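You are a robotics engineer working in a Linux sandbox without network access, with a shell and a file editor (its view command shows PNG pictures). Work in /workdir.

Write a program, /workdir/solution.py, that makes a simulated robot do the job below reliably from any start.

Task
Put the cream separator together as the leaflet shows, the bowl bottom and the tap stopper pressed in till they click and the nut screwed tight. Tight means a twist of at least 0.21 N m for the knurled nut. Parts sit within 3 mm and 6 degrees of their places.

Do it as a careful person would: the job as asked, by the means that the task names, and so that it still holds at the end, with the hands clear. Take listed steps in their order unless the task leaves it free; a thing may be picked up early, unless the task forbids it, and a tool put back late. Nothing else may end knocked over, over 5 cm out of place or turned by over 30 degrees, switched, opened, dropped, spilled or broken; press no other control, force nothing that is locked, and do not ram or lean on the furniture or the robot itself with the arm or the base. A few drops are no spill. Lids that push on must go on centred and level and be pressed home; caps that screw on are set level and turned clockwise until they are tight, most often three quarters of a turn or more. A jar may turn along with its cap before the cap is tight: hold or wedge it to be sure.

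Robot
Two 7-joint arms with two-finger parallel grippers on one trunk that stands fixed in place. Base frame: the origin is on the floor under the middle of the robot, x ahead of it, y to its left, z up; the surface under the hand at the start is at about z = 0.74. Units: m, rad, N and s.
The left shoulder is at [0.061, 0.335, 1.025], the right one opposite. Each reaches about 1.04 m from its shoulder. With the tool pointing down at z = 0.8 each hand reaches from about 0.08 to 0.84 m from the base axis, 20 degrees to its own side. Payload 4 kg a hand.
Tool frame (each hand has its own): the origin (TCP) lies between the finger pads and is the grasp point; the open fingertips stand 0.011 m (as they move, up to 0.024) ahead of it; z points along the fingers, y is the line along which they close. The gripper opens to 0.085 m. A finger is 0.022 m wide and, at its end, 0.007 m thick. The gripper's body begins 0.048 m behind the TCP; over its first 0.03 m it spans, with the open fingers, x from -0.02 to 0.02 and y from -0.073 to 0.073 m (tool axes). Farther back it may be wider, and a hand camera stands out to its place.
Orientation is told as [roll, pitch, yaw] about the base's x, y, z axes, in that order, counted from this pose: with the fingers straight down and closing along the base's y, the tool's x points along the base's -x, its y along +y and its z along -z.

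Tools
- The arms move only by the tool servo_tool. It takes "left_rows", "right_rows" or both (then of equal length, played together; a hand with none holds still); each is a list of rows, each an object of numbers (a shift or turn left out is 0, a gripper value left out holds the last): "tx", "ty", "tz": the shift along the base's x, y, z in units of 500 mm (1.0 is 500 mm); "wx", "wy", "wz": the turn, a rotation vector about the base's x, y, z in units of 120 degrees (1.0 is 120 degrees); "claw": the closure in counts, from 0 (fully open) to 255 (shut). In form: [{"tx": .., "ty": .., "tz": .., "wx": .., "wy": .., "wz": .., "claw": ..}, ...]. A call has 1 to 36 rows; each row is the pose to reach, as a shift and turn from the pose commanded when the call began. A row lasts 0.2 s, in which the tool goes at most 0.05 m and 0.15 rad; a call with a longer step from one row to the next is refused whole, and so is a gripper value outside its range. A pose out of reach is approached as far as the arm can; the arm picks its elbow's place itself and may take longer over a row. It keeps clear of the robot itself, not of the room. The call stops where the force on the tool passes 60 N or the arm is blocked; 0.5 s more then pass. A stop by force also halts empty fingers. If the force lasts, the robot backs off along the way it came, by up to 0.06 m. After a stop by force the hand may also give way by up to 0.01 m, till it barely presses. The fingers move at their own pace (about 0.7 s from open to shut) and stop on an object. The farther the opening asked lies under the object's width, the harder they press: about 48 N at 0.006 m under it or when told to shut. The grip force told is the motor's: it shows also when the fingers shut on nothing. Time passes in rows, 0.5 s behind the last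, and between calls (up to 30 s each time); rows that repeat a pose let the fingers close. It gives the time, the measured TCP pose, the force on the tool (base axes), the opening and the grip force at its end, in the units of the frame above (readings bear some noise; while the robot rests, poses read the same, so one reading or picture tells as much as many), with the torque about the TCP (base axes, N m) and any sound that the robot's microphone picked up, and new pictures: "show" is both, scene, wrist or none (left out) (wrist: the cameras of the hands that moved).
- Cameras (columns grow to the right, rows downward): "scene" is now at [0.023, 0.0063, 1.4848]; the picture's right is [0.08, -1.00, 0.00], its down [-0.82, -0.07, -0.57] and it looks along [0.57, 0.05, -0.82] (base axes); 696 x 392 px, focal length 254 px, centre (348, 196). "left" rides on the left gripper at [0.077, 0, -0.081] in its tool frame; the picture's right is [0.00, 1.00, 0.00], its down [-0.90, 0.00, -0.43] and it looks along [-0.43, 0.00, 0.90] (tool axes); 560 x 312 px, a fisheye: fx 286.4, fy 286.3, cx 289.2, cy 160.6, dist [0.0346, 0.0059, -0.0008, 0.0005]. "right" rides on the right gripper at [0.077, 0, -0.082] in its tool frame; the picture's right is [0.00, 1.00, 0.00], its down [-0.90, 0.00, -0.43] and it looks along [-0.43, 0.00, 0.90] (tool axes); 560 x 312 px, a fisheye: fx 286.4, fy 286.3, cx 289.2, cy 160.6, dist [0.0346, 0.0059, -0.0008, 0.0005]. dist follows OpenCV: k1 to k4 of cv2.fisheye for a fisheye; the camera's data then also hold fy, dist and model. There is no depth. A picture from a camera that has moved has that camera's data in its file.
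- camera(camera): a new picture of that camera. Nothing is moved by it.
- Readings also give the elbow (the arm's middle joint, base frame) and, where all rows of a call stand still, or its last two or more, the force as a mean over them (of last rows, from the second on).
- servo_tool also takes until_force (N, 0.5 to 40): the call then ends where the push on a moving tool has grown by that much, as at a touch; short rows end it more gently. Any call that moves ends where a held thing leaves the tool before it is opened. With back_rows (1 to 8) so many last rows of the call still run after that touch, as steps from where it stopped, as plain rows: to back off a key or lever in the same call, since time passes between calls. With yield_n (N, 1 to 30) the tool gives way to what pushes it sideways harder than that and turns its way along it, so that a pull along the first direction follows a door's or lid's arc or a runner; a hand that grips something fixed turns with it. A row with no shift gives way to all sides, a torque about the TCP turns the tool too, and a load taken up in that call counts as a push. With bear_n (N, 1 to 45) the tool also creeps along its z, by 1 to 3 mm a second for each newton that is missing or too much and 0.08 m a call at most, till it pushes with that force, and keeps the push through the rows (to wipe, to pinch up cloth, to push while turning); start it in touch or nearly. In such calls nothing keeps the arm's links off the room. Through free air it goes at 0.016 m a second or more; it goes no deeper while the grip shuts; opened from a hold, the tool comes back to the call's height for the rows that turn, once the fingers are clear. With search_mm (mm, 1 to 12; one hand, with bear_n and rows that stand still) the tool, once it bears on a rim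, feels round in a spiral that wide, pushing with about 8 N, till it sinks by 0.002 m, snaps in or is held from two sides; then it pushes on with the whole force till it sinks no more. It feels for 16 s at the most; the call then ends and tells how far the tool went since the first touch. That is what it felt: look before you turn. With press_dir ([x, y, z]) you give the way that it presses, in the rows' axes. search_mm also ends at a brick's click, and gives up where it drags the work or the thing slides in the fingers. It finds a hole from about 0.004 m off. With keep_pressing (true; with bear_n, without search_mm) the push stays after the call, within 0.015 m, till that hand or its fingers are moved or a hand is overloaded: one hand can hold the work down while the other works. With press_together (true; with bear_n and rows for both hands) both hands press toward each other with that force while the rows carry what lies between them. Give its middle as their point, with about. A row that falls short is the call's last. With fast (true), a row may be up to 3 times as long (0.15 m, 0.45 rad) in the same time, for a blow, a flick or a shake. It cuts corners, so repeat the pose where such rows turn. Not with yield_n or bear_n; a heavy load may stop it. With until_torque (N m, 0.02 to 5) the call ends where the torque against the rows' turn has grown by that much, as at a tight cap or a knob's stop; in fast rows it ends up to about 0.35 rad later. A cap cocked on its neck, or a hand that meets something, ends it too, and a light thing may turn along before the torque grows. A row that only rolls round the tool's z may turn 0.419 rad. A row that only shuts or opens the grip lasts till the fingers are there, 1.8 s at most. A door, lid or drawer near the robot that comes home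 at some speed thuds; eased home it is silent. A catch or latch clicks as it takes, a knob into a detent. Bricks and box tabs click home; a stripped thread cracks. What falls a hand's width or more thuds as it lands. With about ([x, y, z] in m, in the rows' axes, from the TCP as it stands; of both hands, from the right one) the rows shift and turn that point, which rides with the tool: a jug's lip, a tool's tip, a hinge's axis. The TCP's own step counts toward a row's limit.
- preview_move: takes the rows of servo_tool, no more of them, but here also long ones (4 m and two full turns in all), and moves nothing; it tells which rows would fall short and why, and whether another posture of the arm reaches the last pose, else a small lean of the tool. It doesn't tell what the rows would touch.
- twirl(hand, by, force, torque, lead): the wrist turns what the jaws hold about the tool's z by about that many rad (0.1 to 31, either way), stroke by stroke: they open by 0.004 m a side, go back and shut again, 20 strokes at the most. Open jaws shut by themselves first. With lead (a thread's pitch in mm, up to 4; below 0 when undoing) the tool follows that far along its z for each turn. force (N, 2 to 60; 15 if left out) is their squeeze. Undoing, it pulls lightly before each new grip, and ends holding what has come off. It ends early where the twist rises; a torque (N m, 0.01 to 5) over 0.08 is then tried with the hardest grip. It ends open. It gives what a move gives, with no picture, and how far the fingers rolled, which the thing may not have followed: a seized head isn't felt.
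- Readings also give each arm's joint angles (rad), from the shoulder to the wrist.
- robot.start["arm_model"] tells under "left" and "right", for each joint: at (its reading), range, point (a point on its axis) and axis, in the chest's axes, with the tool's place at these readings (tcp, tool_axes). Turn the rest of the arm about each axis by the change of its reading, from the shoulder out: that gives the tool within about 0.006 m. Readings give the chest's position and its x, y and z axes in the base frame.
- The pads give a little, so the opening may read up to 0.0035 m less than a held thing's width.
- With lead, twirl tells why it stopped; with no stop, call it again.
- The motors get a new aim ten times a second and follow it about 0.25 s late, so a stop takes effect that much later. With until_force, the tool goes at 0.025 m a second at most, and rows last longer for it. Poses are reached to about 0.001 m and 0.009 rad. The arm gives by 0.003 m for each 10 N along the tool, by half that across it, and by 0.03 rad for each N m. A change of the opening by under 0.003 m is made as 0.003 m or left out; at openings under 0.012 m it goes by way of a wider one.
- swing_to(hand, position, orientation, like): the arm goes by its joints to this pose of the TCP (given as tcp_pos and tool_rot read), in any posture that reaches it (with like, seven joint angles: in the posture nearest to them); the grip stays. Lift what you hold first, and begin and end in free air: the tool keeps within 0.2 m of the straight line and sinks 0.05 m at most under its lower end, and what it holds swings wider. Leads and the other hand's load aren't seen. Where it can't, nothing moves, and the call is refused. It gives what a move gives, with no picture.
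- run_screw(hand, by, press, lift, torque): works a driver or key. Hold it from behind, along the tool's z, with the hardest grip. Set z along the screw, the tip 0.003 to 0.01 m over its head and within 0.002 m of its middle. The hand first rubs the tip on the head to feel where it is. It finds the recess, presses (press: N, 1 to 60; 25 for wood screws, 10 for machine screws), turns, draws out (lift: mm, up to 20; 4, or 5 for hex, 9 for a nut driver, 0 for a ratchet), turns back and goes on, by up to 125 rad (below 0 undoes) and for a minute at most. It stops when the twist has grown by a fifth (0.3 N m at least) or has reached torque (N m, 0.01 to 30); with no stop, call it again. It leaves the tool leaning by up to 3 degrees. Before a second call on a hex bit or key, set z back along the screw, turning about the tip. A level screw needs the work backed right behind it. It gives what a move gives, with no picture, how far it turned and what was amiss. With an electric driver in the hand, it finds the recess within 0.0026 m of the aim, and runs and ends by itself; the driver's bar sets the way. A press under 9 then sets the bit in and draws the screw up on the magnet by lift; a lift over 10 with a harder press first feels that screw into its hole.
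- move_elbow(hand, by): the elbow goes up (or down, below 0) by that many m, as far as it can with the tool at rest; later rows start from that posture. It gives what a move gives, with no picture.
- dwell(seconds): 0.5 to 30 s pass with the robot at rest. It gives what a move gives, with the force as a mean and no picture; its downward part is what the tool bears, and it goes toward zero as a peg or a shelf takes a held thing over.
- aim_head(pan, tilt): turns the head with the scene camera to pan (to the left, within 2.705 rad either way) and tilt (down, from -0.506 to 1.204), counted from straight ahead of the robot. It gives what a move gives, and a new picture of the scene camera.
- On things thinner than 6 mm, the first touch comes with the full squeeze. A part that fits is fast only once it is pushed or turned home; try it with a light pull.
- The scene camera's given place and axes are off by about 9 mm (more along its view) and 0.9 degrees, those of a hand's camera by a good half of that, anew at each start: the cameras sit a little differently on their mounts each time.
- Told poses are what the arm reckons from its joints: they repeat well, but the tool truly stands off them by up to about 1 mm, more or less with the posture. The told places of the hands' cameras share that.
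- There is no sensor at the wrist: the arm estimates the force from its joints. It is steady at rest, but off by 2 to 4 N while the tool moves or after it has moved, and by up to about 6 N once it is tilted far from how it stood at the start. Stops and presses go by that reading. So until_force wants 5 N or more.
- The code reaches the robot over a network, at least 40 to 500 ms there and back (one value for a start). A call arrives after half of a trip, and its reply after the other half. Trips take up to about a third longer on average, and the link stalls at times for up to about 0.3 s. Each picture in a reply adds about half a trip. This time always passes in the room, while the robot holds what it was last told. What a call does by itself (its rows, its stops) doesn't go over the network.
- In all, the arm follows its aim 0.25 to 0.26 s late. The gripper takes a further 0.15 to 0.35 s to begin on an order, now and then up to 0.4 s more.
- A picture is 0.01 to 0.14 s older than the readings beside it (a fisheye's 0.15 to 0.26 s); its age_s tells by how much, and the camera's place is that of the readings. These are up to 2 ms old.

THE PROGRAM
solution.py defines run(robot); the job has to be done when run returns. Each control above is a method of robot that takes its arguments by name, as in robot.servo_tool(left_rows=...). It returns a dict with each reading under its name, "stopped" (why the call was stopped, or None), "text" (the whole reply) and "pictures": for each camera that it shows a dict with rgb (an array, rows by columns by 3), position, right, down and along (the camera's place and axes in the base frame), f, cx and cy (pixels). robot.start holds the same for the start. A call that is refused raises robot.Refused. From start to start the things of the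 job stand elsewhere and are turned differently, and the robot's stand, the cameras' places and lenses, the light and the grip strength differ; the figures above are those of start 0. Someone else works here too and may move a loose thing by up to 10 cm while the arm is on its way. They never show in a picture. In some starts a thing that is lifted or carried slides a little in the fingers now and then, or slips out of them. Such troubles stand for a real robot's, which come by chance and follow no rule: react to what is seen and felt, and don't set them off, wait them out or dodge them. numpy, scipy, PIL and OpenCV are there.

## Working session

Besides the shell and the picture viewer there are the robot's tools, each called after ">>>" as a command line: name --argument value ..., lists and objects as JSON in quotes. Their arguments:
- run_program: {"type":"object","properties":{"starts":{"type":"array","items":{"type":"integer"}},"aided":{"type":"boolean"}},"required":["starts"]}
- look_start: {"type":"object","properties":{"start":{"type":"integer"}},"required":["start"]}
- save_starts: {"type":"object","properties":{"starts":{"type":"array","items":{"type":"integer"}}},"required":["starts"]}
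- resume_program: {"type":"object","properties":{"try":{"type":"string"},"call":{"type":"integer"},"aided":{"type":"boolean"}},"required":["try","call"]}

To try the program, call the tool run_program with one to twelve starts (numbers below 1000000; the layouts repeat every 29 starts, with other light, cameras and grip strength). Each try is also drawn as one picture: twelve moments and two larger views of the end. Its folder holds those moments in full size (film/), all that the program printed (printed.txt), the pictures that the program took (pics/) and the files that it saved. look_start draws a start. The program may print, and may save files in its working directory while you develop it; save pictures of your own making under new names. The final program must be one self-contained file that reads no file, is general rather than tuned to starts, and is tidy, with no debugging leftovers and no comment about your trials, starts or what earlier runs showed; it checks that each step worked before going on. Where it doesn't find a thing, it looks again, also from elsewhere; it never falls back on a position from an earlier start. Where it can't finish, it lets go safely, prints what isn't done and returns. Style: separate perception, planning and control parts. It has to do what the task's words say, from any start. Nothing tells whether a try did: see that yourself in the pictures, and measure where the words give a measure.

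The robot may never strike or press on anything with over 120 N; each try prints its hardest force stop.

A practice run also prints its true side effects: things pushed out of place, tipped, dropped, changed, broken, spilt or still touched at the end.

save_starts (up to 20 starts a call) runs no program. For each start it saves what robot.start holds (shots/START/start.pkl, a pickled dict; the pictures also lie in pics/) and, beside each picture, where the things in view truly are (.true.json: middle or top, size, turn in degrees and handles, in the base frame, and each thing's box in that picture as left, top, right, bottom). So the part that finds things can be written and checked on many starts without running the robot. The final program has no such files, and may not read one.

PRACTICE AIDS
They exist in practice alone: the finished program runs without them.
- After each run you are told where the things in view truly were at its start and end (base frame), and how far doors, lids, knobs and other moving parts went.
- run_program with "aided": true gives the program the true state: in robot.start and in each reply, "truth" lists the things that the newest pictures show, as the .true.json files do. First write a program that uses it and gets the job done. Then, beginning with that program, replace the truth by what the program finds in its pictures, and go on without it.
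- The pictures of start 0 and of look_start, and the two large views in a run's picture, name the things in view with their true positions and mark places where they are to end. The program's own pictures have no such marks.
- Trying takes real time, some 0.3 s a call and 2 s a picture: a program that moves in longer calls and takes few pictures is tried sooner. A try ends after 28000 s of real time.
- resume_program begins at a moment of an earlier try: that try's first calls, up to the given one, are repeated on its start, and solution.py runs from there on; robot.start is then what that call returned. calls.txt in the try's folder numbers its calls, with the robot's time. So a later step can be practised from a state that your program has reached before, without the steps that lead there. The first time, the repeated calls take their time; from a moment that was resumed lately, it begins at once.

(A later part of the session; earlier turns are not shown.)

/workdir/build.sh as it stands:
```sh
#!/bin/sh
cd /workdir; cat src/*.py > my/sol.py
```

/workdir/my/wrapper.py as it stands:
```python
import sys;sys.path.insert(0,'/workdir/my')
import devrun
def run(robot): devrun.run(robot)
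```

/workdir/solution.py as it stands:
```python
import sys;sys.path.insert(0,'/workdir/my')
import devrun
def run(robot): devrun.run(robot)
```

```bash
cd /workdir && cat src/h_job.py
```

```text
# ======================================================================================
# The job
# ======================================================================================

NUT = "knurled nut"
CLICKING = ("bowl bottom", "tap stopper")
ATTEMPTS = 20
SEARCHES = 3
TOUCH = 8.0
PULL = 18.0
NUT_TORQUE = 0.35
NUT_LEAD = 1.2 * MM
SPOUT_PLAY = 3.5 * DEG
TALLEST_PART = 0.1


class Setback(Exception):
    """A step did not go as meant; it can be tried again."""


class Impasse(Exception):
    """The job cannot go on."""


@dataclass
class Load:
    """A part in the fingers, with its pose in the tool's frame and the plan for it."""

    arm: Arm
    plan: Transfer
    grasped: Thing
    held: Thing
    setbacks: int = 0

    @property
    def thing(self):
        return self.held.at(self.arm.pose @ self.held.pose)


def sits(thing, seat, proud=0.0):
    """Whether the thing is on the seat, or no more than so many millimetres proud of it."""
    off = (thing.pose.p - seat.pose.p) / MM
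    turned = 0 if thing.shape.symmetric else wrap(thing.pose.yaw - seat.pose.yaw)
    return (thing.name == seat.name and np.hypot(*off[:2]) < 2.7 and -2.7 < off[2] < 2.7 + proud
            and thing.pose.tilt < 5 * DEG and abs(turned) < 15 * DEG)


class Job:
    def __init__(self, robot):
        self.rig = Rig(robot)
        self.arms = self.rig.arms
        self.scene = self.active = self.load = None
        self.seats, self.shunned, self.reachable, self.surveys = [], [], [], 0
        self.stack_in_doubt, self.misseatings, self.faults = False, 0, []

    @property
    def planner(self):
        return Planner({hand: arm.kinematics for hand, arm in self.arms.items()}, self.scene.things, self.shunned)

    @property
    def seat(self):
        """The part that is due, in its place."""
        return self.seats[len(self.scene.mounted)]

    def off_axis(self, point):
        return np.linalg.norm((point - self.scene.base.pose.p)[:2])

    def setback(self, what, arm, pose):
        """A setback that later plans keep away from the tool pose for."""
        self.shunned.append((arm.hand, pose))
        return Setback(what)

    # ---------------------------------------------------------------- getting about

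    def go(self, arm, goal, gap=None):
        """Takes the arm, and what it holds, to a pose by a way with room. An empty hand feels its way down."""
        self.use(arm)
        if arm.twisted and goal is not arm.parking:
            self.park(arm)
        held = self.load and self.load.held
        path = self.planner.route(arm.hand, arm.aim, goal, max(arm.gap, gap or 0), held)
        if path is None:
            raise self.setback("no way has enough room", arm, goal)
        free = len(path)
        while not held and free and path[free - 1].p[2] < TABLE + TALLEST_PART + fingertip(0):
            free -= 1
        if arm.follow(path[:free], gap) and arm.follow(path[free:], gap, until_force=2 * TOUCH):
            return
        self.stack_in_doubt |= self.off_axis(arm.pose.p) < 0.2
        if held:
            self.check_grip()
        arm.move(arm.kinematics.eased(arm.aim, arm.aim.p[2] + STANDOFF), step=0.02)
        raise self.setback("the arm was stopped on its way", arm, goal)

    def park(self, arm):
        """Takes the arm aside and puts its elbow up again."""
        self.go(arm, arm.parking)
        arm.swing_to(arm.parking)

    def use(self, arm):
        """Only one arm is over the table at a time."""
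        if self.active not in (None, arm):
            self.park(self.active)
        self.active = arm

    # ---------------------------------------------------------------- looking

    def survey(self, arm):
        """Pictures of the arm's half of the table from high above, each time from a little elsewhere."""
        views, shift = [], (0, 0.04, -0.04)[self.surveys // 2 % 3]
        for x, y, lean in ((0.52, 0.42, 20), (0.76, 0.42, 28), (0.76, 0.12, 28), (0.52, 0.12, 20)):
            R = tool_axes(0, lean * DEG)
            eye = np.array([x - abs(shift), (y + shift) * arm.side, TABLE + 0.46])
            arm.move(Pose(eye - R @ arm.mount.p, R))
            views.append(arm.look())
        arm.move(arm.parking)
        self.surveys += 1
        return views

    def calibrate(self, arm, base):
        """Looks at the base from all around to learn where the hand's camera sits. Returns the base as seen."""
        top, views = base.pose.p + 0.096 * UP, []
        outward = heading(top - arm.kinematics.shoulder)
        above = arm.kinematics.within_reach(Pose(top + 0.25 * UP, tool_axes(outward, 10 * DEG)))
        arm.move(above)
        for side, lean, ahead in ((0, 25, 0.11), (75, 15, 0.09), (130, -15, 0.09), (0, 10, 0.07), (-75, 15, 0.09),
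                                  (-130, -15, 0.09)):
            R = turn(level(outward - np.pi / 2) * 12 * DEG * (side != 0)) @ tool_axes(outward + side * DEG, lean * DEG)
            arm.move(arm.kinematics.within_reach(Pose(top - ahead * R[:, 2], R)), MAX_GAP if side else 0.03)
            views.append(arm.look())
        arm.move(above)
        arm.move(arm.parking)
        base = base.at(base.pose)
        calibrate(arm.mount, views, [base], [stiffness((0.02, 0.02, 0.5 * MM), (0.002, 0.002, 0.1))], views[:2])
        return judge(base, views, ())

    def take_stock(self):
        """Finds the base, calibrates both cameras and arms on it, and notes where everything lies."""
        for arm in self.arms.values():
            arm.move(arm.aim.raised(max(0.0, TABLE + 0.38 - arm.aim.p[2])))
            arm.swing_to(arm.parking) or arm.move(arm.parking)
        for _ in range(3):
            views = {hand: self.survey(arm) for hand, arm in self.arms.items()}
            base = find_fixture("base", views["left"] + views["right"], np.arange(0, 360, 10) * DEG)
            print(f"  base stencil {base.score:.2f}")
            if base.score < SURE:
                continue
            left, right = (self.calibrate(self.arms[hand], base) for hand in HANDS)
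            print(f"  base seen {left.score:.2f} {right.score:.2f} {(left.pose.p - right.pose.p) / MM}")
            if min(left.score, right.score) > 0.6 * SURE and np.linalg.norm(left.pose.p - right.pose.p) < 6 * MM:
                break
        else:
            raise Impasse("the base is nowhere to be seen")
        base.pose = Pose([*(left.pose.p + right.pose.p)[:2] / 2, TABLE],
                         turn_z(heading(left.pose.R[:, 0] + right.pose.R[:, 0])))
        for arm, seen in zip(self.arms.values(), (left, right)):
            arm.offset = (base.pose.p - seen.pose.p) * (1, 1, 0)
            arm.aim = arm.aim.shifted(arm.offset)
            for view in views[arm.hand]:
                view.tool = view.tool.shifted(arm.offset)
                vars(view).pop("open_mask", None)
        self.scene, self.seats = Scene(base, views["left"] + views["right"]), seats_on(base.pose)

    def inspect(self, thing, views, count, distance=0.14, loyalty=0.7):
        """Adds pictures of the thing, from sides that the views lack, till there are so many."""
        while len(views) < count:
            choices = [(cost + (3 if views else loyalty) * (arm is not self.active), arm, pose)
                       for arm in self.arms.values()
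                       for cost, pose in self.planner.viewpoints(arm.hand, arm.mount, thing, distance, views)]
            if not choices:
                raise Setback(f"the {thing.name} is out of the cameras' reach")
            _, arm, pose = min(choices, key=lambda choice: choice[0])
            self.go(arm, pose, MAX_GAP)
            views.append(arm.look())
        return views

    def places_to_search(self, name, last_seen):
        """Takes pictures of ever wider places. Yields them, each time with a region and a kind of ground."""
        scene = self.scene
        if last_seen is not None:
            spot = Thing(name, SHAPES[name], Pose([*last_seen[:2], TABLE + 0.03]))
            views = self.inspect(spot, [], 3, 0.28)
            for thing in [thing for thing in scene.loose if np.linalg.norm((thing.centre - last_seen)[:2]) < 0.2]:
                scene.confirm(thing, views, views)
            yield views, OpenGround, scene.table & near_cells(last_seen, 0.22)
            yield views, Ledges, near_cells(last_seen, 0.16)
        views = []
        for arm in self.arms.values():
            self.go(arm, arm.parking, MAX_GAP)
            views += self.survey(arm)
        yield views, OpenGround, scene.table
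        yield views, Ledges, scene.table
        for angle in np.arange(45, 360, 90) * DEG:
            foot = scene.base.pose.p + 0.07 * level(angle)
            views = self.inspect(Thing(name, SHAPES[name], Pose(foot)), [], 2, 0.18)
            for ground in (OpenGround, Ledges):
                yield views, ground, near_cells(foot, 0.08)

    def look_for(self, name, last_seen=None):
        """Searches for a part till a close look bears it out, and returns it; or else None."""
        scene = self.scene
        if last_seen is not None and name == self.seat.name and self.off_axis(last_seen) < 0.1:
            views = self.inspect(self.seat, [], 2, 0.1)
            found = fit_seated(self.seat, views, scene.around(self.seat))
            if scene.bears_out(found, views):
                return found
        for views, ground, region in self.places_to_search(name, last_seen):
            found = scene.search(name, views, ground, region, RESTING_TILTS[name])
            if not found or found.score < PLAIN:
                found = scene.search(name, views, ground, region, all_tilts(name))
            if found and found.score > 0.7 * SURE:
                views = self.inspect(found, [], 2)
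                found = fit_fallen(found, views, scene.around(found))
                if scene.bears_out(found, views):
                    return found
        return None

    def check_around(self, thing, views):
        """Brings the thing and its neighbours up to date with the last of the views."""
        for other in list(self.scene.loose):
            if np.linalg.norm(other.centre - thing.centre) < other.shape.radius + thing.shape.radius + 0.04:
                self.scene.confirm(other, views, views[-1:])
        if self.scene.missing:
            raise self.setback(f"the {self.scene.missing[0].name} is not where it was", self.active, self.active.aim)

    # ---------------------------------------------------------------- taking and putting

    def take(self, thing, aside=False):
        """Has a close look at the thing, plans its transfer to its seat or aside, grips it and lifts it."""
        scene = self.scene
        views = self.inspect(thing, [], 1 + (thing.pose.tilt > 3 * DEG))
        self.check_around(thing, views)
        plan = (self.planner.put_aside(thing, scene.table) if aside
                else self.planner.next_transfer(thing, self.seat.pose, scene.table))
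        if not plan:
            raise self.setback(f"no grip on the {thing.name} has room", self.active, self.active.aim)
        arm, grip, way, planned = self.arms[plan.hand], plan.grip, plan.pick.way, thing.pose
        self.go(arm, plan.pick.tool.shifted(STANDOFF * way), grip.opening * MM)
        self.check_around(thing, [*views, arm.look()])
        tool = change(thing.shape, planned, thing.pose) @ plan.pick.tool
        if rows_between(tool, plan.pick.tool, 5 * MM) > 1:
            raise Setback(f"the {thing.name} lies otherwise than planned for")
        self.stack_in_doubt |= self.off_axis(thing.centre) < 0.07
        near, back = tool.shifted(0.6 * STANDOFF * way), tool.shifted(STANDOFF * way)
        if not arm.follow(glide(arm.aim, near) + glide(near, tool, 0.01), until_force=TOUCH + 2):
            arm.move(back)
            raise self.setback(f"the fingers met something on the way to the {thing.name}", arm, tool)
        arm.grip(grip.closed)
        scene.loose.remove(thing)
        if not grip.holds(arm.gap):
            arm.grip(grip.opening * MM)
            arm.move(back)
            scene.missing.append(thing)
            scene.misses.append(thing)
            raise self.setback(f"the fingers did not close on the {thing.name}", arm, tool)
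        grasped = thing.at(arm.pose.inverse() @ thing.pose)
        self.load = Load(arm, plan, grasped, grasped)
        if not arm.move(back, step=0.015, until_force=PULL):
            self.check_grip()
            arm.move(tool, step=0.01)
            self.leave_stuck(thing)
        self.check_load()

    def leave_stuck(self, thing):
        """Lets go of a part that does not come. On its seat it is fast then, or is the nut and wants turning on."""
        arm, way = self.load.arm, self.load.plan.pick.way
        if sits(thing, self.seat, PARTS[thing.name].proud):
            self.rig.fastened = thing.name in CLICKING or thing.name == NUT and self.screw_tight()
        self.release(self.load.thing.pose, way)
        raise self.setback(f"the {thing.name} does not come loose", arm, arm.aim)

    def check_grip(self):
        """Makes sure that the part is still between the fingers."""
        load = self.load
        load.arm.rest()
        if not load.plan.grip.holds(load.arm.gap):
            self.scene.missing.append(load.thing)
            self.load = None
            raise Setback(f"the {load.held.name} slipped out of the fingers")

    def check_load(self):
        """Sees how the part sits in the fingers now."""
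        load = self.load
        view = load.arm.look()
        if not load.plan.grip.holds(load.arm.gap):
            self.check_grip()
        found, slid = fit_held(load.grasped, view, self.scene.around(load.thing))
        if found.score > CHANCE:
            load.held, load.grasped = found, found if slid else load.grasped

    def tool_for(self, target, near):
        """The tool pose, close to a given one, with which the held part is at the target."""
        held = self.load.held
        return change(held.shape, near @ held.pose, target) @ near

    def set_aside(self):
        """Changes the plan for the held part: it goes to a free place on the table."""
        load, planner = self.load, self.planner
        places = planner.free_places(load.thing, self.scene.table)
        stop = planner.set_down(load.arm.hand, load.thing, load.plan.grip, load.held.pose.inverse(), places)
        load.plan.place, load.plan.final = stop or load.plan.pick, False

    def put(self):
        """Brings the held part over its target, lowers it there and lets go. Returns the part."""
        load = self.load
        arm, plan = load.arm, load.plan
        target = self.seat.pose if plan.final else plan.place.part
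        hover = max(self.planner.hover(load.held.shape, target), plan.place.drop + 0.012)
        self.go(arm, self.tool_for(target, plan.place.tool).raised(hover))
        self.check_load()
        tool = self.tool_for(target, plan.place.tool)
        arm.move(tool.raised(hover), step=0.01)
        self.lower(tool, target, hover)
        if plan.final and load.held.name == NUT:
            self.rig.fastened = self.screw_tight()
        return self.release(target, plan.place.way)

    def let_go(self):
        """Lowers the held part just where it is till it rests, and leaves it there. Returns the part."""
        arm = self.load.arm
        arm.move(arm.aim.raised(TABLE - arm.aim.p[2]), step=0.01, until_force=TOUCH)
        return self.release(self.load.thing.pose, UP)

    def release(self, pose, way):
        """Eases off, opens the fingers and draws back from the part, taken to be at the pose. Returns the part."""
        load, self.load = self.load, None
        load.arm.move(load.arm.aim.raised(max(load.arm.pose.p[2] - load.arm.aim.p[2], 0)))
        load.arm.grip(load.plan.grip.opening * MM)
        self.scene.loose.append(thing := load.held.at(pose))
        load.arm.move(load.arm.aim.shifted(STANDOFF * way), step=0.015)
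        return thing

    def lower(self, tool, target, hover):
        """Lowers the held part till it rests. If it catches on the way to its seat, it feels for the way in."""
        load = self.load
        arm, drop = load.arm, load.plan.place.drop
        enough = max(drop, PARTS[load.held.name].proud * MM) + 2 * MM
        for feel in (True, False):
            arm.move(arm.aim.raised(tool.p[2] + (drop or -4 * MM) - arm.aim.p[2]), step=0.006, until_force=TOUCH)
            if not load.plan.grip.holds(arm.gap):
                self.check_grip()
            print(f"  {load.held.name}: rests {(load.thing.pose.p[2] - target.p[2]) / MM:.1f} mm over its place")
            if load.thing.pose.p[2] - target.p[2] < enough or not load.plan.final:
                return
            if feel:
                self.stack_in_doubt = True
                arm.bear(TOUCH, search_mm=4)
        arm.move(arm.aim.raised(tool.p[2] + hover - arm.aim.p[2]), step=0.01, until_force=PULL)
        raise self.setback(f"the {load.held.name} caught on its way down", arm, tool)

    # ---------------------------------------------------------------- making fast

    def screw_tight(self):
        """Starts the nut on its thread under a light push, and turns it down. Tells whether it got tight."""
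        arm = self.load.arm
        arm.bear(TOUCH)
        for _ in range(6):
            stop = arm.twirl(25, NUT_TORQUE, NUT_LEAD)
            print(f"  twirled: {(self.load.thing.pose.p[2] - self.seat.pose.p[2]) / MM:.1f} {stop[:20]}")
            if stop:
                break
        return "twist" in stop

    def press_home(self, thing):
        """Presses on top of the part with shut fingers, harder and harder, till it clicks."""
        hand, way = self.planner.press(thing.pose.place(thing.shape.high[2] * UP))
        if not hand:
            raise Setback(f"the top of the {thing.name} is out of reach")
        arm, (over, near) = self.arms[hand], way
        self.go(arm, over)
        arm.grip(0.0)
        arm.move(near.raised(-2 * PRESS_REACH), step=0.005, until_force=TOUCH)
        for force in (20, 32, 45):
            if not self.rig.fastened:
                arm.bear(force, rows=8)
                print(f"  pressed {force}: {(arm.pose.p[2] - near.p[2] + PRESS_REACH) / MM:.1f} {self.rig.fastened}")
        if not self.rig.fastened:
            arm.move(arm.aim.raised(-0.018), step=0.002)
        arm.move(over, step=0.015)

    def turn_spout(self, spout, angle):
        """Turns a mounted spout by pushing the end of its pipe round."""
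        hand, way = self.planner.turn_by_pipe(spout, angle)
        if not hand:
            raise Setback(f"the pipe of the {spout.name} is out of reach")
        arm, (over, first, *arc, away) = self.arms[hand], way
        self.go(arm, over, FORK.opening * MM)
        self.stack_in_doubt = True
        if not (arm.move(first, step=0.01, until_force=TOUCH + 2) and arm.follow(arc, until_force=TOUCH + 2)):
            arm.move(arm.aim.shifted(over.p - first.p), step=0.015)
            raise self.setback(f"the fingers met something at the {spout.name}", arm, first)
        arm.move(away, step=0.015)

    # ---------------------------------------------------------------- checking

    def check_seat(self, thing, seat, views, proud=0.0):
        """Looks whether the part sits on the seat, if need be from more sides, and notes its pose."""
        others = self.scene.around(thing)
        for count in (2, 4):
            found = fit_seated(seat, self.inspect(thing, views, count, 0.1), others)
            print(f"  {thing.name}: seen at {(found.pose.p - seat.pose.p) / MM} tilt {found.pose.tilt / DEG:.1f} "
                  f"yaw {wrap(found.pose.yaw - seat.pose.yaw) / DEG * (not thing.shape.symmetric):.1f} score {found.score:.2f}")
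            if found.score > SURE and sits(found, seat, proud):
                break
        thing.pose = found.pose
        return found.score > 0.7 * SURE and sits(found, seat, proud)

    def check_top(self):
        """Makes sure that the topmost part, unless it is fast, still sits. If not, it counts as missing again."""
        scene = self.scene
        if scene.mounted and not PARTS[scene.mounted[-1].name].proud:
            if not self.check_seat(top := scene.mounted[-1], self.seats[len(scene.mounted) - 1], []):
                scene.missing.append(scene.mounted.pop())
                raise Setback(f"the {top.name} has been shifted")
        self.stack_in_doubt = False

    def turned_spout(self):
        """The lowest mounted spout whose pipe points the wrong way, and the turn that it needs; or None."""
        views = []
        for spout, seat in zip(self.scene.mounted, self.seats):
            if spout.shape.symmetric:
                continue
            pipe, others = Thing(spout.name, spout.shape.pipe, spout.pose), self.scene.around(spout)
            for count in (1, len(views) + 2, len(views) + 3):
                found = fit_pipe(seat, self.inspect(pipe, views, count), others)
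                needed = wrap(seat.pose.yaw - found.pose.yaw)
                print(f"  {spout.name}: seen at yaw {-needed / DEG:.1f} score {found.score:.2f}")
                if found.score > SURE and abs(needed) < SPOUT_PLAY:
                    break
            if found.score > SURE:
                spout.pose = Pose(seat.pose.p, turn_z(found.pose.yaw))
                if abs(needed) >= SPOUT_PLAY:
                    return spout, needed
        return None

    def align_spouts(self):
        """Turns back the spouts, which may have turned while parts were put on them. Tells whether they point right."""
        for _ in range(6):
            try:
                if not (turned := self.turned_spout()):
                    return True
                self.turn_spout(turned[0], np.clip(turned[1], -30 * DEG, 30 * DEG))
            except (Setback, self.rig.robot.Refused) as setback:
                print(f"Aligning the spouts: {setback}.")
        return False

    # ---------------------------------------------------------------- the steps

    def next_part(self):
        """Finds what is missing, and returns the loose part of the kind that is due, nearest to its seat."""
        scene, name = self.scene, self.seat.name
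        while scene.missing:
            thing = scene.missing[-1]
            found = self.look_for(thing.name, thing.centre)
            scene.missing.remove(thing)
            scene.loose += [found] * bool(found)
        if not any(thing.name == name for thing in scene.loose):
            if not (found := next(filter(None, (self.look_for(name) for _ in range(SEARCHES))), None)):
                raise Impasse(f"the {name} is nowhere to be seen")
            scene.loose.append(found)
        return min((thing for thing in scene.loose if thing.name == name),
                   key=lambda thing: np.linalg.norm(thing.centre - self.seat.centre))

    def gets_shut_in(self, thing):
        """Whether the stack, grown till it is the thing's turn, would leave the hand no room to take the thing."""
        if self.off_axis(thing.centre) > 0.3 or any(alike(thing, seen, 5 * MM, 10 * DEG) for seen in self.reachable):
            return False
        planner, turn_number = self.planner, STEPS.index(thing.name)
        margin = 0.012 * level(heading(thing.centre - self.scene.base.pose.p))
        planner.things = ([other for other in planner.things if other.name not in STEPS[:turn_number + 1]]
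                          + [seat.at(seat.pose.shifted(margin)) for seat in self.seats[:turn_number]])
        if planner.can_take(thing):
            self.reachable.append(thing.at(thing.pose))
            return False
        return True

    def in_the_way(self, thing):
        """A part to be put aside before the thing is mounted: one on the stack, hemming it in, or soon shut in."""
        planner, others = self.planner, [other for other in self.scene.loose if other is not thing]
        if stacked := [other for other in others if self.off_axis(other.pose.p) < 0.05]:
            return max(stacked, key=lambda other: other.pose.p[2])
        hemmed_in = not planner.can_take(thing, bound=12)
        for other in sorted(others, key=lambda other: np.linalg.norm(other.centre - thing.centre)):
            hems = (hemmed_in and np.linalg.norm(other.centre - thing.centre) < 0.25
                    and planner.can_take(thing, other, bound=12))
            if (hems or other.name != thing.name and self.gets_shut_in(other)) and planner.can_take(other, bound=12):
                return other
        return None

    def deliver(self):
        """Puts the held part on its seat and returns it; or aside, if that is the plan or it keeps going wrong."""
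        load = self.load
        if load.setbacks >= 4:
            return self.scene.lose(self.let_go())
        if load.setbacks >= 2:
            self.set_aside()
        thing = self.put()
        if load.plan.final:
            return thing
        self.shunned.append((load.arm.hand, load.plan.pick.tool))
        return self.scene.lose(thing)

    def attempt(self):
        """One try at the step that is due, from wherever the last one left off."""
        seat, views = self.seat, []
        name, proud = seat.name, PARTS[seat.name].proud
        if not self.load:
            thing = self.next_part()
            if self.stack_in_doubt and self.off_axis(thing.centre) > 0.07:
                self.check_top()
            if name == NUT and not self.rig.fastened or not sits(thing, seat, proud):
                other = self.in_the_way(thing)
                self.take(other or thing, aside=bool(other) or self.misseatings > 1 and self.off_axis(thing.centre) < 0.07)
        if self.load:
            if not (thing := self.deliver()):
                return
            views.append(self.active.look())
        if name in CLICKING and not self.rig.fastened and self.check_seat(thing, seat, views, proud):
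            self.press_home(thing)
            views = []
            if not self.rig.fastened:
                self.take(thing)
        if proud and not self.rig.fastened:
            if not self.load:
                self.scene.lose(thing)
            raise Setback(f"the {name} is not fast")
        if not self.check_seat(thing, seat, views):
            if not proud:
                self.scene.lose(thing)
                self.misseatings += 1
                raise Setback(f"the {name} does not sit right")
            self.faults.append(f"The {name} is fast, but could not be seen to sit right.")
        self.scene.loose.remove(thing)
        self.scene.mounted.append(seat.at(seat.pose))
        self.rig.fastened, self.stack_in_doubt, self.misseatings = False, False, 0
        if not self.align_spouts() and seat is self.seats[-1]:
            self.faults.append("The spouts could not be made to point the right way.")

    def step(self):
        """Keeps trying till the stack is higher than it has been."""
        goal = len(self.scene.mounted) + 1
        for _ in range(ATTEMPTS):
            try:
                self.attempt()
            except (Setback, self.rig.robot.Refused) as setback:
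                print(f"Step {len(self.scene.mounted) + 1}: {setback}.")
                if self.load:
                    self.load.setbacks += 1
            if len(self.scene.mounted) == goal:
                return
        raise Impasse(f"the {self.seat.name} will not go into its place")

    def finish(self):
        """Leaves what is still held, takes the hands clear, and tells what is not done."""
        if self.load:
            with suppress(Setback):
                self.set_aside()
                self.put()
        if self.load:
            self.let_go()
        if arm := self.active:
            try:
                self.go(arm, arm.parking)
            except Setback:
                arm.move(arm.kinematics.eased(arm.aim, arm.parking.p[2]), until_force=2 * TOUCH)
        undone = STEPS[len(self.scene.mounted) if self.scene else 0:]
        self.faults += [f"Not mounted: {', '.join(undone)}."] * bool(undone)
        print("\n".join(self.faults) or "The separator is assembled.")


def run(robot):
    job = Job(robot)
    try:
        job.take_stock()
        while len(job.scene.mounted) < len(STEPS):
            job.step()
    except (Impasse, robot.Refused) as reason:
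        print(f"Cannot go on: {reason}.")
    job.finish()
```

```bash
cd /workdir && cat my/devrun.py && ls runs && cat my/sm.py && cat my/lg.py && cat my/tt.py
```

```text
import sys,pickle,time,glob,os,traceback,re;sys.path.insert(0,'/workdir/my')
import sol;from sol import *
if __name__!="devrun" or "dv" not in sys.modules: np.set_printoptions(precision=1,suppress=True,linewidth=170)
class Tap:
    def __init__(s,robot,start,n0=0):
        s.robot=robot;s.start=start;s.Refused=robot.Refused;s.n=n0;s.log=open('log.txt','w',buffering=1);s.t0=time.time();s.last=start
    def __getattr__(s,tool):
        def f(**k):
            s.n+=1
            try: r=getattr(s.robot,tool)(**k)
            except s.robot.Refused as e:
                s.log.write(f'{s.n} {tool} REFUSED {e}\n');raise
            s.last={**s.last,**r}
            h=k.get('hand') or k.get('camera') or ('left' if 'left_rows' in k else 'right')
            o={a:(len(b) if a.endswith('rows') else b) for a,b in k.items() if a not in('hand','camera','position','orientation','like')}
            extra=[l for l in r["text"].split("\n") if l and not re.match(r"(time|left_|right_|chest|head pan|\w+ joints allow|stopped in)",l)]
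            if h in HANDS and tool!='camera': s.log.write(f"{s.n} t{r['time']:.0f} w{time.time()-s.t0:.0f} {tool} {h} {o} p{np.array(r[h+'_tcp_pos'])*1000} F{np.array(r[h+'_force'])} g{r[h+'_finger_gap']*1000:.1f} {'STOP '+str(r["stopped"])[:90] if r['stopped'] else ''} {' '.join(extra)[:500] if tool!='camera' else ''}\n")
            return r
        return f
FITS=[]
def pk(t): return (t.name,t.pose.p,t.pose.R,t.score)
def unpk(d): return Thing(d[0],SHAPES[d[0]],Pose(d[1],d[2]),d[3])
def install(tap):
    look=Arm.look
    def look2(a):
        v=look(a);p=tap.last['pictures'][a.hand]
        v.info=dict(n=tap.n,hand=a.hand,pic={k:p[k] for k in p if k!='rgb'},tool=(v.tool.p,v.tool.R),gap=v.gap,truth=tap.last.get('truth'),q=a.read('joint angles'))
        FITS.append(('view',v.info));return v
    Arm.look=look2
    fh=sol.fit_held
    def fh2(held,view,*a,**k):
        r,sl=fh(held,view,*a,**k);FITS.append(('held',[view.info['n']],pk(Thing(r.name,r.shape,view.tool@r.pose,r.score)),pk(held),[pk(t) for t in a[0]]))
        d=offset_of(r.pose,held.pose,held.pose.local(np.zeros(3)));tap.log.write(f'   held {r.name} s{r.score:.2f} d{d[:3]*1000} r{d[3:]/DEG} {"SLID" if sl else ""}\n');return r,sl
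    fs=sol.fit_seated
    def fs2(thing,views,*a):
        r=fs(thing,views,*a);FITS.append(('seat',[v.info['n'] for v in views],pk(r),pk(thing),[pk(t) for t in a[0]]));return r
    sol.fit_seated=fs2
    sol.fit_held=fh2
    cf=Scene.confirm
    def cf2(s,thing,views,latest):
        b=thing.pose;cf(s,thing,views,latest);FITS.append(('rest',[v.info['n'] for v in views],pk(thing)))
        tap.log.write(f'   rest {thing.name} {thing in s.loose} s{thing.score:.2f} p{thing.pose.p*1000} d{(thing.pose.p-b.p)*1000} t{thing.pose.tilt/DEG:.1f}\n')
    Scene.confirm=cf2
    se=Scene.search
    def se2(s,name,views,ground,region,tilts):
        t0=time.process_time();r=se(s,name,views,ground,region,tilts)
        FITS.append(('search',[v.info['n'] for v in views],pk(r) if r else None,[pk(t) for t in s.things],name,ground.__name__,np.packbits(region)))
        tap.log.write(f'   search {name} {ground.__name__} {time.process_time()-t0:.0f}s '+(f's{r.score:.2f} c{r.centre*1000} t{r.pose.tilt/DEG:.0f}' if r else 'None')+'\n');return r
    Scene.search=se2
    bo=Scene.bears_out
    def bo2(s,thing,views):
        r=bo(s,thing,views);FITS.append(('found',[v.info['n'] for v in views],pk(thing),[pk(t) for t in s.things]))
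        tap.log.write(f'   found {thing.name} {r} s{thing.score:.2f} c{thing.centre*1000} t{thing.pose.tilt/DEG:.0f}\n');return r
    Scene.bears_out=bo2
    def nt2(s,thing,*a,nt=None,**k):
        t0=time.process_time();t=nt(s,thing,*a,**k);FITS.append(('plan',[tap.n],pk(thing),[pk(t) for t in s.things]))
        if not t: tap.log.write(f'   noplan {thing.name} {time.process_time()-t0:.0f}s\n')
        if t:
            l=(t.pick.part.inverse()@t.pick.tool);tap.log.write(f"   plan {thing.name} {t.hand} final{t.final} c{t.cost:.1f} lean{np.sign(l.R[2,0])*angle_between(-l.axis,UP)/DEG:.0f} tilt{angle_between(-t.pick.tool.axis,UP)/DEG:.0f}/{angle_between(-t.place.tool.axis,UP)/DEG:.0f} drop{t.place.drop*1000:.0f} h{t.grip.height} {time.process_time()-t0:.0f}s\n")
        return t
    for nm in ('next_transfer','put_aside'): setattr(Planner,nm,(lambda f:lambda s,*a:nt2(s,*a,nt=f))(getattr(Planner,nm)))
    iw=Job.in_the_way
    def iw2(s,thing):
        t0=time.process_time();r=iw(s,thing)
        if r or time.process_time()-t0>5: tap.log.write(f'## ASIDE {r and r.name} {time.process_time()-t0:.0f}s\n')
        return r
    Job.in_the_way=iw2
    def pr(*a,**k):
        if not any(w in str(a[0]) for w in('rests','seen at','pressed','started','twirled','base s')): print(*a,**k)
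        tap.log.write('## '+' '.join(map(str,a))+'\n')
    sol.print=pr
def save(job,tap,step):
    sc=job.scene
    st=dict(step=step,n=tap.n,time=tap.last['time'],readings={k:v for k,v in job.rig.readings.items()},mounts={h:(a.mount.p,a.mount.R) for h,a in job.arms.items()},aims={h:(a.aim.p,a.aim.R) for h,a in job.arms.items()},
      offsets={h:a.offset for h,a in job.arms.items()},table=sc.table,fix=[pk(t) for t in(sc.base,sc.board,sc.leaflet)],loose=[pk(t) for t in sc.loose],mounted=[pk(t) for t in sc.mounted],active=job.active and job.active.hand,surveys=job.surveys,shunned=[(h,p.p,p.R) for h,p in job.shunned],missing=[pk(t) for t in sc.missing])
    st['readings']['pictures']={h:{k:v for k,v in p.items() if k!='rgb'} for h,p in tap.start['pictures'].items()}
    pickle.dump(st,open(f'state{step:02d}.pkl','wb'));tap.log.write(f'== step {step} after call {tap.n}\n')
    pickle.dump((FITS,st['mounts']),open('fits.pkl','wb'))
def load_scene(st):
    sc=Scene.__new__(Scene);sc.table=st['table'];sc.base,sc.board,sc.leaflet=map(unpk,st['fix']);sc.loose=list(map(unpk,st['loose']));sc.mounted=list(map(unpk,st['mounted']));sc.missing=list(map(unpk,st.get('missing',[])));sc.misses=[];return sc
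def begin(robot):
    st=None
    if robot.start['time']>0:
        src=open('/workdir/my/resume.txt').read().split()[0]
        S=[pickle.load(open(f,'rb')) for f in sorted(glob.glob(f'/workdir/runs/{src}/state*.pkl'))]
        W=open('/workdir/my/resume.txt').read().split(None,2)
        if len(W)>1: S=[s for s in S if s['step']==int(W[1])]
        st=min(S,key=lambda s:np.abs(np.r_[s['readings']['left_tcp_pos'],s['readings']['right_tcp_pos']]-np.r_[robot.start['left_tcp_pos'],robot.start['right_tcp_pos']]).sum()+1e-5*abs(s['time']-robot.start['time']))
    tap=Tap(robot,st['readings'] if st else robot.start,st['n'] if st else 0);install(tap);job=Job(tap)
    if st:
        for h,a in job.arms.items(): a.mount=Pose(*st['mounts'][h]);a.aim=Pose(*st['aims'][h])
        job.scene=load_scene(st);job.seats=seats_on(job.scene.base.pose)
        for h,a in job.arms.items():
            if 'offsets' in st: a.offset=st['offsets'][h]
            else: a.offset=np.r_[job.scene.base.pose.p[:2]-st['spindle'][h],0];a.aim=a.aim.shifted(a.offset)
        job.active=job.arms.get(st['active']);job.surveys=st['surveys'];job.shunned=[(h,Pose(p,R)) for h,p,R in st['shunned']]
        if len(W)>1:
            job.rig.readings.update({k:v for k,v in robot.start.items() if k!='pictures'});tap.last={**tap.last,'time':robot.start['time']}
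            for a in job.arms.values(): a.aim=a.pose
            job.active=max(job.arms.values(),key=lambda a:np.linalg.norm(a.pose.p-a.parking.p));exec(W[2])
    else: job.take_stock()
    return job,tap,st['step'] if st else 0
def run(robot,last=99):
    job,tap,k=begin(robot);last=getattr(job,'last',last)
    try:
        while (k:=len(job.scene.mounted))<min(last,len(STEPS)):
            save(job,tap,k)
            try: job.step()
            except Impasse as e: print('FAILED',STEPS[k],e);break
        save(job,tap,k if k==min(last,len(STEPS)) else 99);job.finish();save(job,tap,k if k==min(last,len(STEPS)) else 99)
    except Exception: traceback.print_exc(file=sys.stdout,limit=-4);save(job,tap,99)
002_start1
004_start0
005_start0
006_start0
007_start0
008_start14
009_start0
009_start1
009_start10
009_start11
009_start2
009_start3
009_start4
009_start5
009_start6
009_start7
009_start8
009_start9
010_start0
011_start0
012_start0
013_start0
014_start0
015_start0
016_start0
017_start1
017_start2
017_start4
017_start5
017_start7
017_start8
018_start1
018_start12
018_start14
018_start2
019_start13
019_start15
019_start16
019_start17
019_start18
019_start19
019_start20
019_start21
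020_start15
020_start16
020_start20
020_start21
020_start22
020_start23
020_start24
020_start3
021_start3
022_start3
023_start16
024_start3
025_start3
026_start3
# only the unusual steps
import subprocess,sys,re
for run in sys.argv[1:]:
    print('---',run)
    for l in subprocess.run(['python','/workdir/my/lg.py',run],capture_output=True,text=True).stdout.split('\n'):
        l=l.replace(' yaw -0.0','').replace(' yaw 0.0','')
        s=[float(x) for x in re.findall(r'[ ][sh](\d\.\d\d)',l)]
        off=[max(abs(float(x)) for x in m.split()) for m in re.findall(r'\|\[([^\]]+)\]',l)]
        if re.search(r'Step|SLID|P.F|<|False.*False|caught',l) or min(s or [1])<0.45 or max(off or [0])>1.8 or l.startswith('99'): print(l)
import sys,re
def short(l):
    l=re.sub(r"servo_tool (l|r)\w+ \{'\w+_rows': (\d+),? ?",r"\1\2 {",re.sub(r"stops so far: \d+, the hardest at \d+ N|, .press_dir.: \[.*?\]","",l)).replace('{}','').replace("'",'').replace('the force on the tool changed by as much as was asked; the','force').replace('  ',' ').replace('[ ','[')
    l=re.sub(r' w\d+','',l);l=re.sub(r'stopped in row (\d+) \(\w+ hand\):',r'r\1',l).replace('press_dir: [0, 0, -1]','')
    return l.rstrip()[:230]
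if __name__=='__main__':
    L=open(f'/workdir/runs/{sys.argv[1]}/log.txt').read().split('\n');n=0
    if len(sys.argv)>2:
        for l in L:
            m=re.match(r'(\d+) ',l)
            if m:n=int(m[1])
            if int(sys.argv[2])<=n<=int(sys.argv[3]) and not re.search(r"_rows': 2\} .*g[\d.]+\s*$",l): print(short(l))
    else:
        out=''
        for l in L:
            m=re.match(r'(\d+) ',l)
            if m:n=int(m[1])
            if l.startswith('=='): print(out);out=f'{l.split()[2]}@{l.split()[-1]}'
            elif l.startswith('   plan'): out+=' '+re.sub(r'.* (l|r)\w+ final(.)\w+ (c\S+) lean(\S+) tilt(\S+) drop(\S+) .*',r'P\1\2 \3 l\4',l)
            elif l.startswith('##'): out+=' |'+re.sub(r'^##\s+([a-z ]+: )?','',l).replace(' mm over its place','').replace('seen at ','').replace('score ','s').replace('tilt ','t').replace('  ',' ')[:60]+(f'@{n}' if not re.search(r'rests|seen at|^##\s+(pressed|started|twirled)',l) else '')
            elif l.startswith('   held'): out+=' h'+re.search(r's(-?[\d.]+) d',l)[1]+('SLID' if 'SLID' in l else '')
            elif 'left the tool' in l or 'out of reach' in l or 'REFUSED' in l or 'thud' in l: out+=f" <{n} {'left' if 'left the tool' in l else 'reach' if 'reach' in l else l[-30:]}>"
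        print(out)
# truth of things over time: tt.py RUN regex from to
import sys,pickle,re,numpy as np
F,M=pickle.load(open(f'/workdir/runs/{sys.argv[1]}/fits.pkl','rb'));last={}
a,b=(int(x) for x in sys.argv[3:5]) if len(sys.argv)>3 else (0,1e9)
for f in F:
    if f[0]=='view' and a<=f[1]['n']<=b:
        o=''
        for x in f[1]['truth'] or []:
            if re.search(sys.argv[2],x['name']):
                v=np.r_[np.array(x['centre'])*1000,x.get('yaw') or 0,x.get('tilt') or 0];L=last.setdefault(x['name'],[])
                if not any(np.abs(v-w).max()<1.01 for w in L[-(6 if 'cone' in x['name'] else 1):]): L.append(v);o+=f" | {x['name'].split()[0]} {x['name'].split()[-1][:3]} {v[0]:.1f} {v[1]:.1f} {v[2]:.1f} y{v[3]:.0f} t{v[4]:.0f}"
        if o: print(f[1]['n'],o)
```

```bash
cd /workdir && cat src/g_control.py && cat src/d_tracking.py
```

```text
# ======================================================================================
# Control
# ======================================================================================

class Rig:
    """The robot, its latest readings and its two arms."""

    def __init__(self, robot):
        self.robot = robot
        self.readings = dict(robot.start)
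        self.fastened = False
        self.arms = {hand: Arm(self, hand) for hand in HANDS}

    def call(self, tool, **arguments):
        reply = getattr(self.robot, tool)(**arguments)
        self.readings.update(reply)
        self.fastened |= any(line.startswith("heard") and ("snap" in line or "click" in line)
                            for line in reply["text"].splitlines())
        return reply


class Arm:
    """One arm with its gripper and camera.

    `aim` is the pose that it was last told to hold; `offset` is what its readings lack to agree with the other arm's.
    """

    def __init__(self, rig, hand):
        self.rig, self.hand, self.offset = rig, hand, np.zeros(3)
        start = rig.readings
        chest = Pose(start["chest position"], np.array(start["chest axes"]).T)
        self.kinematics = Kinematics(start["arm_model"][hand], chest)
        self.side = 1 if hand == "left" else -1
        picture = start["pictures"][hand]
        axes = Rotation.from_matrix(np.c_[picture["right"], picture["down"], picture["along"]]).as_matrix()
        self.mount = self.pose.inverse() @ Pose(picture["position"], axes)
        self.aim = self.pose
        self.parking = Pose((0.47, 0.5 * self.side, TABLE + 0.4), tool_axes(0, 15 * DEG))

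    def read(self, name):
        return np.array(self.rig.readings[f"{self.hand}_{name}"], float)

    @property
    def pose(self):
        return Pose(self.read("tcp_pos") + self.offset,
                    Rotation.from_euler("xyz", self.read("tool_rot")).as_matrix() @ TOOL_DOWN)

    @property
    def gap(self):
        return float(self.read("finger_gap"))

    @property
    def twisted(self):
        """Whether the upper arm has wound itself far from the posture that is planned with."""
        return np.abs(self.read("joint angles")[[0, 2]]).max() > 2.1

    def play(self, poses, gap=None, **options):
        """One call of rows through the poses."""
        rows = []
        for pose in poses:
            shift, twist = (pose.p - self.aim.p) / 0.5, rotvec_of(pose.R @ self.aim.R.T) / (120 * DEG)
            rows.append(dict(zip(("tx", "ty", "tz", "wx", "wy", "wz"), map(float, (*shift, *twist)))))
            if gap is not None:
                rows[-1]["claw"] = int(np.clip(round(255 * (1 - gap / MAX_GAP)), 0, 255))
        reply = self.rig.call("servo_tool", **{f"{self.hand}_rows": rows}, **options)
        astray = np.linalg.norm(self.pose.p - poses[-1].p) > 8 * MM or np.linalg.norm(
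            rotvec_of(self.pose.R @ poses[-1].R.T)) > 0.06
        self.aim = self.pose if reply["stopped"] or astray or "bear_n" in options else poses[-1]

    def follow(self, path, gap=None, **options):
        """Goes along a path, in as many calls as it takes. Tells whether it got to the end."""
        while path:
            count = 0
            while count < min(36, len(path)) and np.linalg.norm(rotvec_of(path[count].R @ self.aim.R.T)) < 2.4:
                count += 1
            part, path = path[:count], path[count:]
            self.play(part, gap, **options)
            if self.aim is not part[-1]:
                return False
        return True

    def move(self, goal, gap=None, step=0.04, **options):
        return self.follow(glide(self.aim, goal, step), gap, **options)

    def grip(self, gap):
        self.play([self.aim], gap)

    def rest(self):
        self.play([self.aim] * 2)

    def bear(self, force, rows=3, **options):
        """Pushes straight down with a force. The arm gives twice as much along the tool as across it."""
        way = unit(-UP - self.aim.axis * self.aim.axis[2])
        self.play([self.aim] * rows, bear_n=force, press_dir=way.tolist(), **options)

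    def twirl(self, angle, torque, lead):
        """Turns what the fingers hold clockwise, stroke by stroke. Tells why it stopped, if it did."""
        reply = self.rig.call("twirl", hand=self.hand, by=angle, force=20, torque=torque, lead=lead / MM)
        self.aim = self.pose
        return reply["stopped"] or ""

    def swing_to(self, goal):
        """Goes by the joints to the goal, in the posture with the elbow up."""
        like, _ = self.kinematics.upright_posture(goal.p, goal.R)
        try:
            self.rig.call("swing_to", hand=self.hand, position=(goal.p - self.offset).tolist(), like=like.tolist(),
                          orientation=Rotation.from_matrix(goal.R @ TOOL_DOWN).as_euler("xyz").tolist())
        except self.rig.robot.Refused:
            return False
        self.aim = goal if np.linalg.norm(self.pose.p - goal.p) < 3 * MM else self.pose
        return self.aim is goal

    def look(self):
        self.rest()
        picture = self.rig.call("camera", camera=self.hand)["pictures"][self.hand]
        return View(picture, self.pose, self.mount, self.gap)


# ======================================================================================
# Perception: keeping track of the parts
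# ======================================================================================

PLAIN = 0.62  # the score from which no better fit is looked for
SURE = 0.42  # the score from which a fit counts as a find
CHANCE = 0.34  # the score that a wrong fit may reach in clutter
BOARD_PLACES = {"cone disc": [(*peg, 21.5) for peg in DISC_PEGS], "necked disc": [(*NECKED_PEG, 21.5)],
                "rubber ring": [(44, -90, 20)]}
RESTING_TILTS = {  # in the order in which the parts are searched for: the most telling first
    "milk tank": (0,), "skim milk spout": (0,), "cream spout": (0,), "float chamber": (0,), "bowl hood": (0, 12),
    "milk distributor": (0, 20), "milk float": (0,), "tap stopper": (87, 78, 99), "bowl bottom": (111, 117, 105),
    "knurled nut": (0,), "necked disc": (0,), "rubber ring": (0,), "cone disc": (0,)}


def all_tilts(name):
    return range(0, 91 if name == "rubber ring" else 181, 10 if SHAPES[name].radius > 0.045 else 15)


def alike(a, b, distance, angle):
    return a.name == b.name and np.linalg.norm(a.centre - b.centre) < distance and angle_between(
        a.pose.axis, b.pose.axis) < angle


def fit_resting(thing, views, others, spread=3 * MM):
    """Fits a part that lies somewhere: level on the table or the board, if the views allow that."""
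    free = judge(fit(thing, views, stiffness(spread, 20 * spread), others=others), views, others)
    floors = TABLE + MM * np.array([0, 10, *(z for *_, z in BOARD_PLACES.get(thing.name, ()))])
    floor = floors[np.abs(floors - free.pose.p[2]).argmin()]
    if free.pose.tilt > 8 * DEG or abs(floor - free.pose.p[2]) > 4 * MM:
        return free
    flat = thing.at(Pose([*free.pose.p[:2], floor], turn_z(free.pose.yaw)))
    flat = fit(flat, views, stiffness((spread, spread, 0.2 * MM), (0.002, 0.002, 0.1)), (4, 3, 2, 2), others)
    return flat if judge(flat, views, others).score > 0.92 * free.score else free


def fit_fallen(thing, views, others):
    """Fits a part that may lie in any way: near its first estimate, or the other way up."""
    poses = [thing.pose]
    if thing.shape.symmetric and thing.name != "rubber ring":
        poses.append(thing.pose.turned(turn(np.pi * thing.pose.R[:, 0]), thing.centre))
    starts = [pose.raised(rise * MM) for pose in poses for rise in (0, -6, 6)]
    rough = [fit(thing.at(pose), views, stiffness(6 * MM, 0.15), (12, 8, 6), others) for pose in starts]
    fits = [fit_resting(found, views, others) for found in rough]
    for found in fits:
        sunk = TABLE - found.pose.place(found.shape.hull)[:, 2].min()
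        found.score -= 0.07 * max(sunk / MM - 2, 0)
    return max(fits, key=lambda found: found.score)


def fit_held(grasped, view, others):
    """Finds a part in the fingers: where it was grasped or, if the view says so, where it has slid to.

    A part that is gripped by its wall may also have swivelled about the grip.
    Poses are taken and given in the tool's frame. Returns the part and whether it has slid.
    """
    tool = view.tool
    expected = grasped.at(tool @ grasped.pose)
    down = -UP + tool.R[:, 1] * tool.R[2, 1]
    edge_count = edge_support(expected, [view], others)[1] + 5
    wall = expected.pose.p - grasped.pose.p[1] * tool.R[:, 1]
    swivel = 0.08 * np.r_[np.cross(expected.pose.axis, expected.centre - wall), expected.pose.axis]

    def attempt(pose, shift, pivot, reaches):
        prior = stiffness((shift, 0.5 * MM, shift), (0.03, pivot, 0.02), tool.R, tool.p - expected.centre)
        prior = np.linalg.inv(np.linalg.inv(prior) + np.outer(swivel, swivel))
        thing = fit(grasped.at(pose), [view], prior, reaches, others)
        found, total = edge_support(thing, [view], others)
        thing.score = CHANCE + (found - CHANCE * (total + 5)) / edge_count
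        return thing

    def slipped(slide, pivot):
        guess = expected.pose.turned(turn(tool.R[:, 1] * pivot * DEG), tool.p).shifted(slide * MM * down)
        thing = attempt(guess, 2 * MM, 0.08, (10, 7, 5, 3, 2, 2))
        thing.score -= min(0.004 * slide + 0.002 * abs(pivot), 0.1)
        return thing

    best = steady = attempt(expected.pose, 0.35 * MM, 0.015, (7, 5, 3, 2, 2))
    for slides, pivots in (((0, 4, 8), (0, -9, 9, -20, 20)), ((0, 7, 14, 22), (0, -30, 30, -45, 45, -60, 60))):
        rival = max((slipped(*pair) for pair in itertools.product(slides, pivots)), key=lambda thing: thing.score)
        if rival.score > max(steady.score + 0.1, best.score, CHANCE):
            best = rival
        if best.score > SURE:
            break
    best.pose = tool.inverse() @ best.pose
    return best, best is not steady


def fit_seated(thing, views, others):
    """Finds a part that was put on its seat: there, or caught somewhere above or beside it."""
    shifts = [rise * UP for rise in (0, -4, 4, 8, 12, 17)] + [6 * level(angle) + 2 * UP for angle in range(6)]
    best = None
    for shift in shifts:
        found = fit(thing.at(thing.pose.shifted(shift * MM)), views, stiffness(2 * MM, 0.05), others=others)
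        judge(found, views, others).score -= 0.05 * shift.any()
        best = found if best is None or found.score > best.score else best
    if not best.shape.symmetric and pipe_score(best, views, others) < CHANCE:
        turned = with_pipe(best, views, others)
        best = judge(turned, views, others) if pipe_score(turned, views, others) > SURE else best
    return best


def fit_pipe(spout, views, others):
    """Finds the pipe of a spout that is on its seat: where it belongs or, if not there, anywhere around."""
    others, fits = [*others, Thing(spout.name, spout.shape.body, spout.pose)], []
    for angles, doubt in ((range(-8, 9, 4), 0.0), (range(12, 349, 4), 0.1)):
        for angle in angles:
            pipe = Thing(spout.name, spout.shape.pipe, spout.pose @ Pose(R=turn_z(angle * DEG)))
            prior = stiffness(0.8 * MM, (0.01, 0.01, 0.1), pivot=pipe.pose.p - pipe.centre)
            fits.append(judge(fit(pipe, views, prior, others=others), views, others))
            fits[-1].score -= doubt
        if max(found.score for found in fits) > SURE:
            break
    return max(fits, key=lambda found: found.score)


class Scene:
    """The fixtures and the parts, as they were last seen.

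    Parts are `loose`, `mounted`, or `missing` from where they were. `misses` are where fingers closed on nothing.
    """

    def __init__(self, base, views):
        self.base, self.table = base, table_top(views)
        flat = stiffness((0.02, 0.02, MM), (0.001, 0.001, 0.1))
        board = fit(find_fixture("board", views, np.arange(0, 360, 4) * DEG), views, flat, (8, 5, 3), [base],
                    by_colour=True)
        self.board = fit(board, views, flat, (3, 2, 2), [base])
        self.leaflet = find_fixture("leaflet", views, np.arange(-46, 47, 2) * DEG)
        self.loose, self.mounted, self.missing, self.misses = [], [], [], []
        for name, places in BOARD_PLACES.items():
            for place in places:
                expected = Thing(name, SHAPES[name], Pose(self.board.pose.place(np.multiply(place, MM))))
                found = fit_resting(expected, views, [base], 2 * MM)
                self.loose += [found] * (found.score > CHANCE)
        for name, tilts in RESTING_TILTS.items():
            if sum(thing.name == name for thing in self.loose) < len(BOARD_PLACES.get(name, [name])):
                found = self.search(name, views, OpenGround, self.table, tilts)
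                if found and found.score > SURE:
                    self.loose.append(fit_resting(found, views, self.around(found)))

    @property
    def things(self):
        return [self.base, self.board, self.leaflet, *self.mounted, *self.loose]

    def around(self, thing):
        """What may hide the thing. The board lies under the parts and hides none of them."""
        return [other for other in self.things if other is not thing and other is not self.board
                and np.linalg.norm(other.centre - thing.centre) < other.shape.radius + thing.shape.radius + 0.15]

    def is_new(self, thing):
        return not (any(alike(thing, other, 2.5 * MM, 10 * DEG) for other in self.things)
                    or sum(alike(thing, other, 5 * MM, 15 * DEG) for other in self.misses) > 1)

    def search(self, name, views, ground, region, tilts):
        """The likeliest pose of a part in a region, on one kind of ground, or None."""
        return search(name, views, self.things, ground(views, self.things, region), tilts, self.is_new)

    def bears_out(self, thing, views):
        """Whether the views show the thing by edges that no other thing explains."""
        others = self.around(thing)
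        fresh = judge(thing.at(thing.pose), [without_edges(view, others) for view in views], others)
        return min(thing.score, 1.25 * fresh.score) > SURE and self.is_new(thing)

    def confirm(self, thing, views, latest):
        """Brings a loose thing's pose up to date. It counts as missing if the latest views show that it has gone."""
        others = self.around(thing)
        joint = fit_resting(thing, views, others)
        for found in (joint, fit(joint, latest, stiffness(1.5 * MM, 0.02), (8, 6, 4, 3, 2, 2), others)):
            borne_out, visible = edge_support(found, latest, others)
            if borne_out > CHANCE * (visible + 5):
                thing.pose, thing.score = found.pose, joint.score
                return
        if visible > 40 * len(latest):
            self.lose(thing)

    def lose(self, thing):
        self.loose.remove(thing)
        self.missing.append(thing)
```

```bash
cd /workdir && ./build.sh && cp my/wrapper.py solution.py && python -c "
import sys;sys.path.insert(0,'my');import sol;print('ok')" && python my/lg.py 026_start3 | tail -5
```

```text
ok
 |yaw -10.2 s0.67 |yaw -10.7 s0.75 |yaw -10.8 s0.80 |yaw -0.4 s0.57 |yaw 10.0 s0.73 |yaw 9.7 s0.66 |yaw 9.7 s0.69 |yaw -0.2 s0.61 |yaw 0.7 s0.69
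14@476 |[-0.9 1.2 -0.3] t0.0 yaw 0.7 s0.78 PlT c0.3 l12 h0.69 h0.65 |rests -0.5 |[ 0.8 0.4 -0.1] t0.1 yaw 0.0 s0.69 |yaw -0.4 s0.59 |yaw 0.7 s0.74
15@511 |Not mounted: milk float, milk tank, tap stopper.@512
15@512
```

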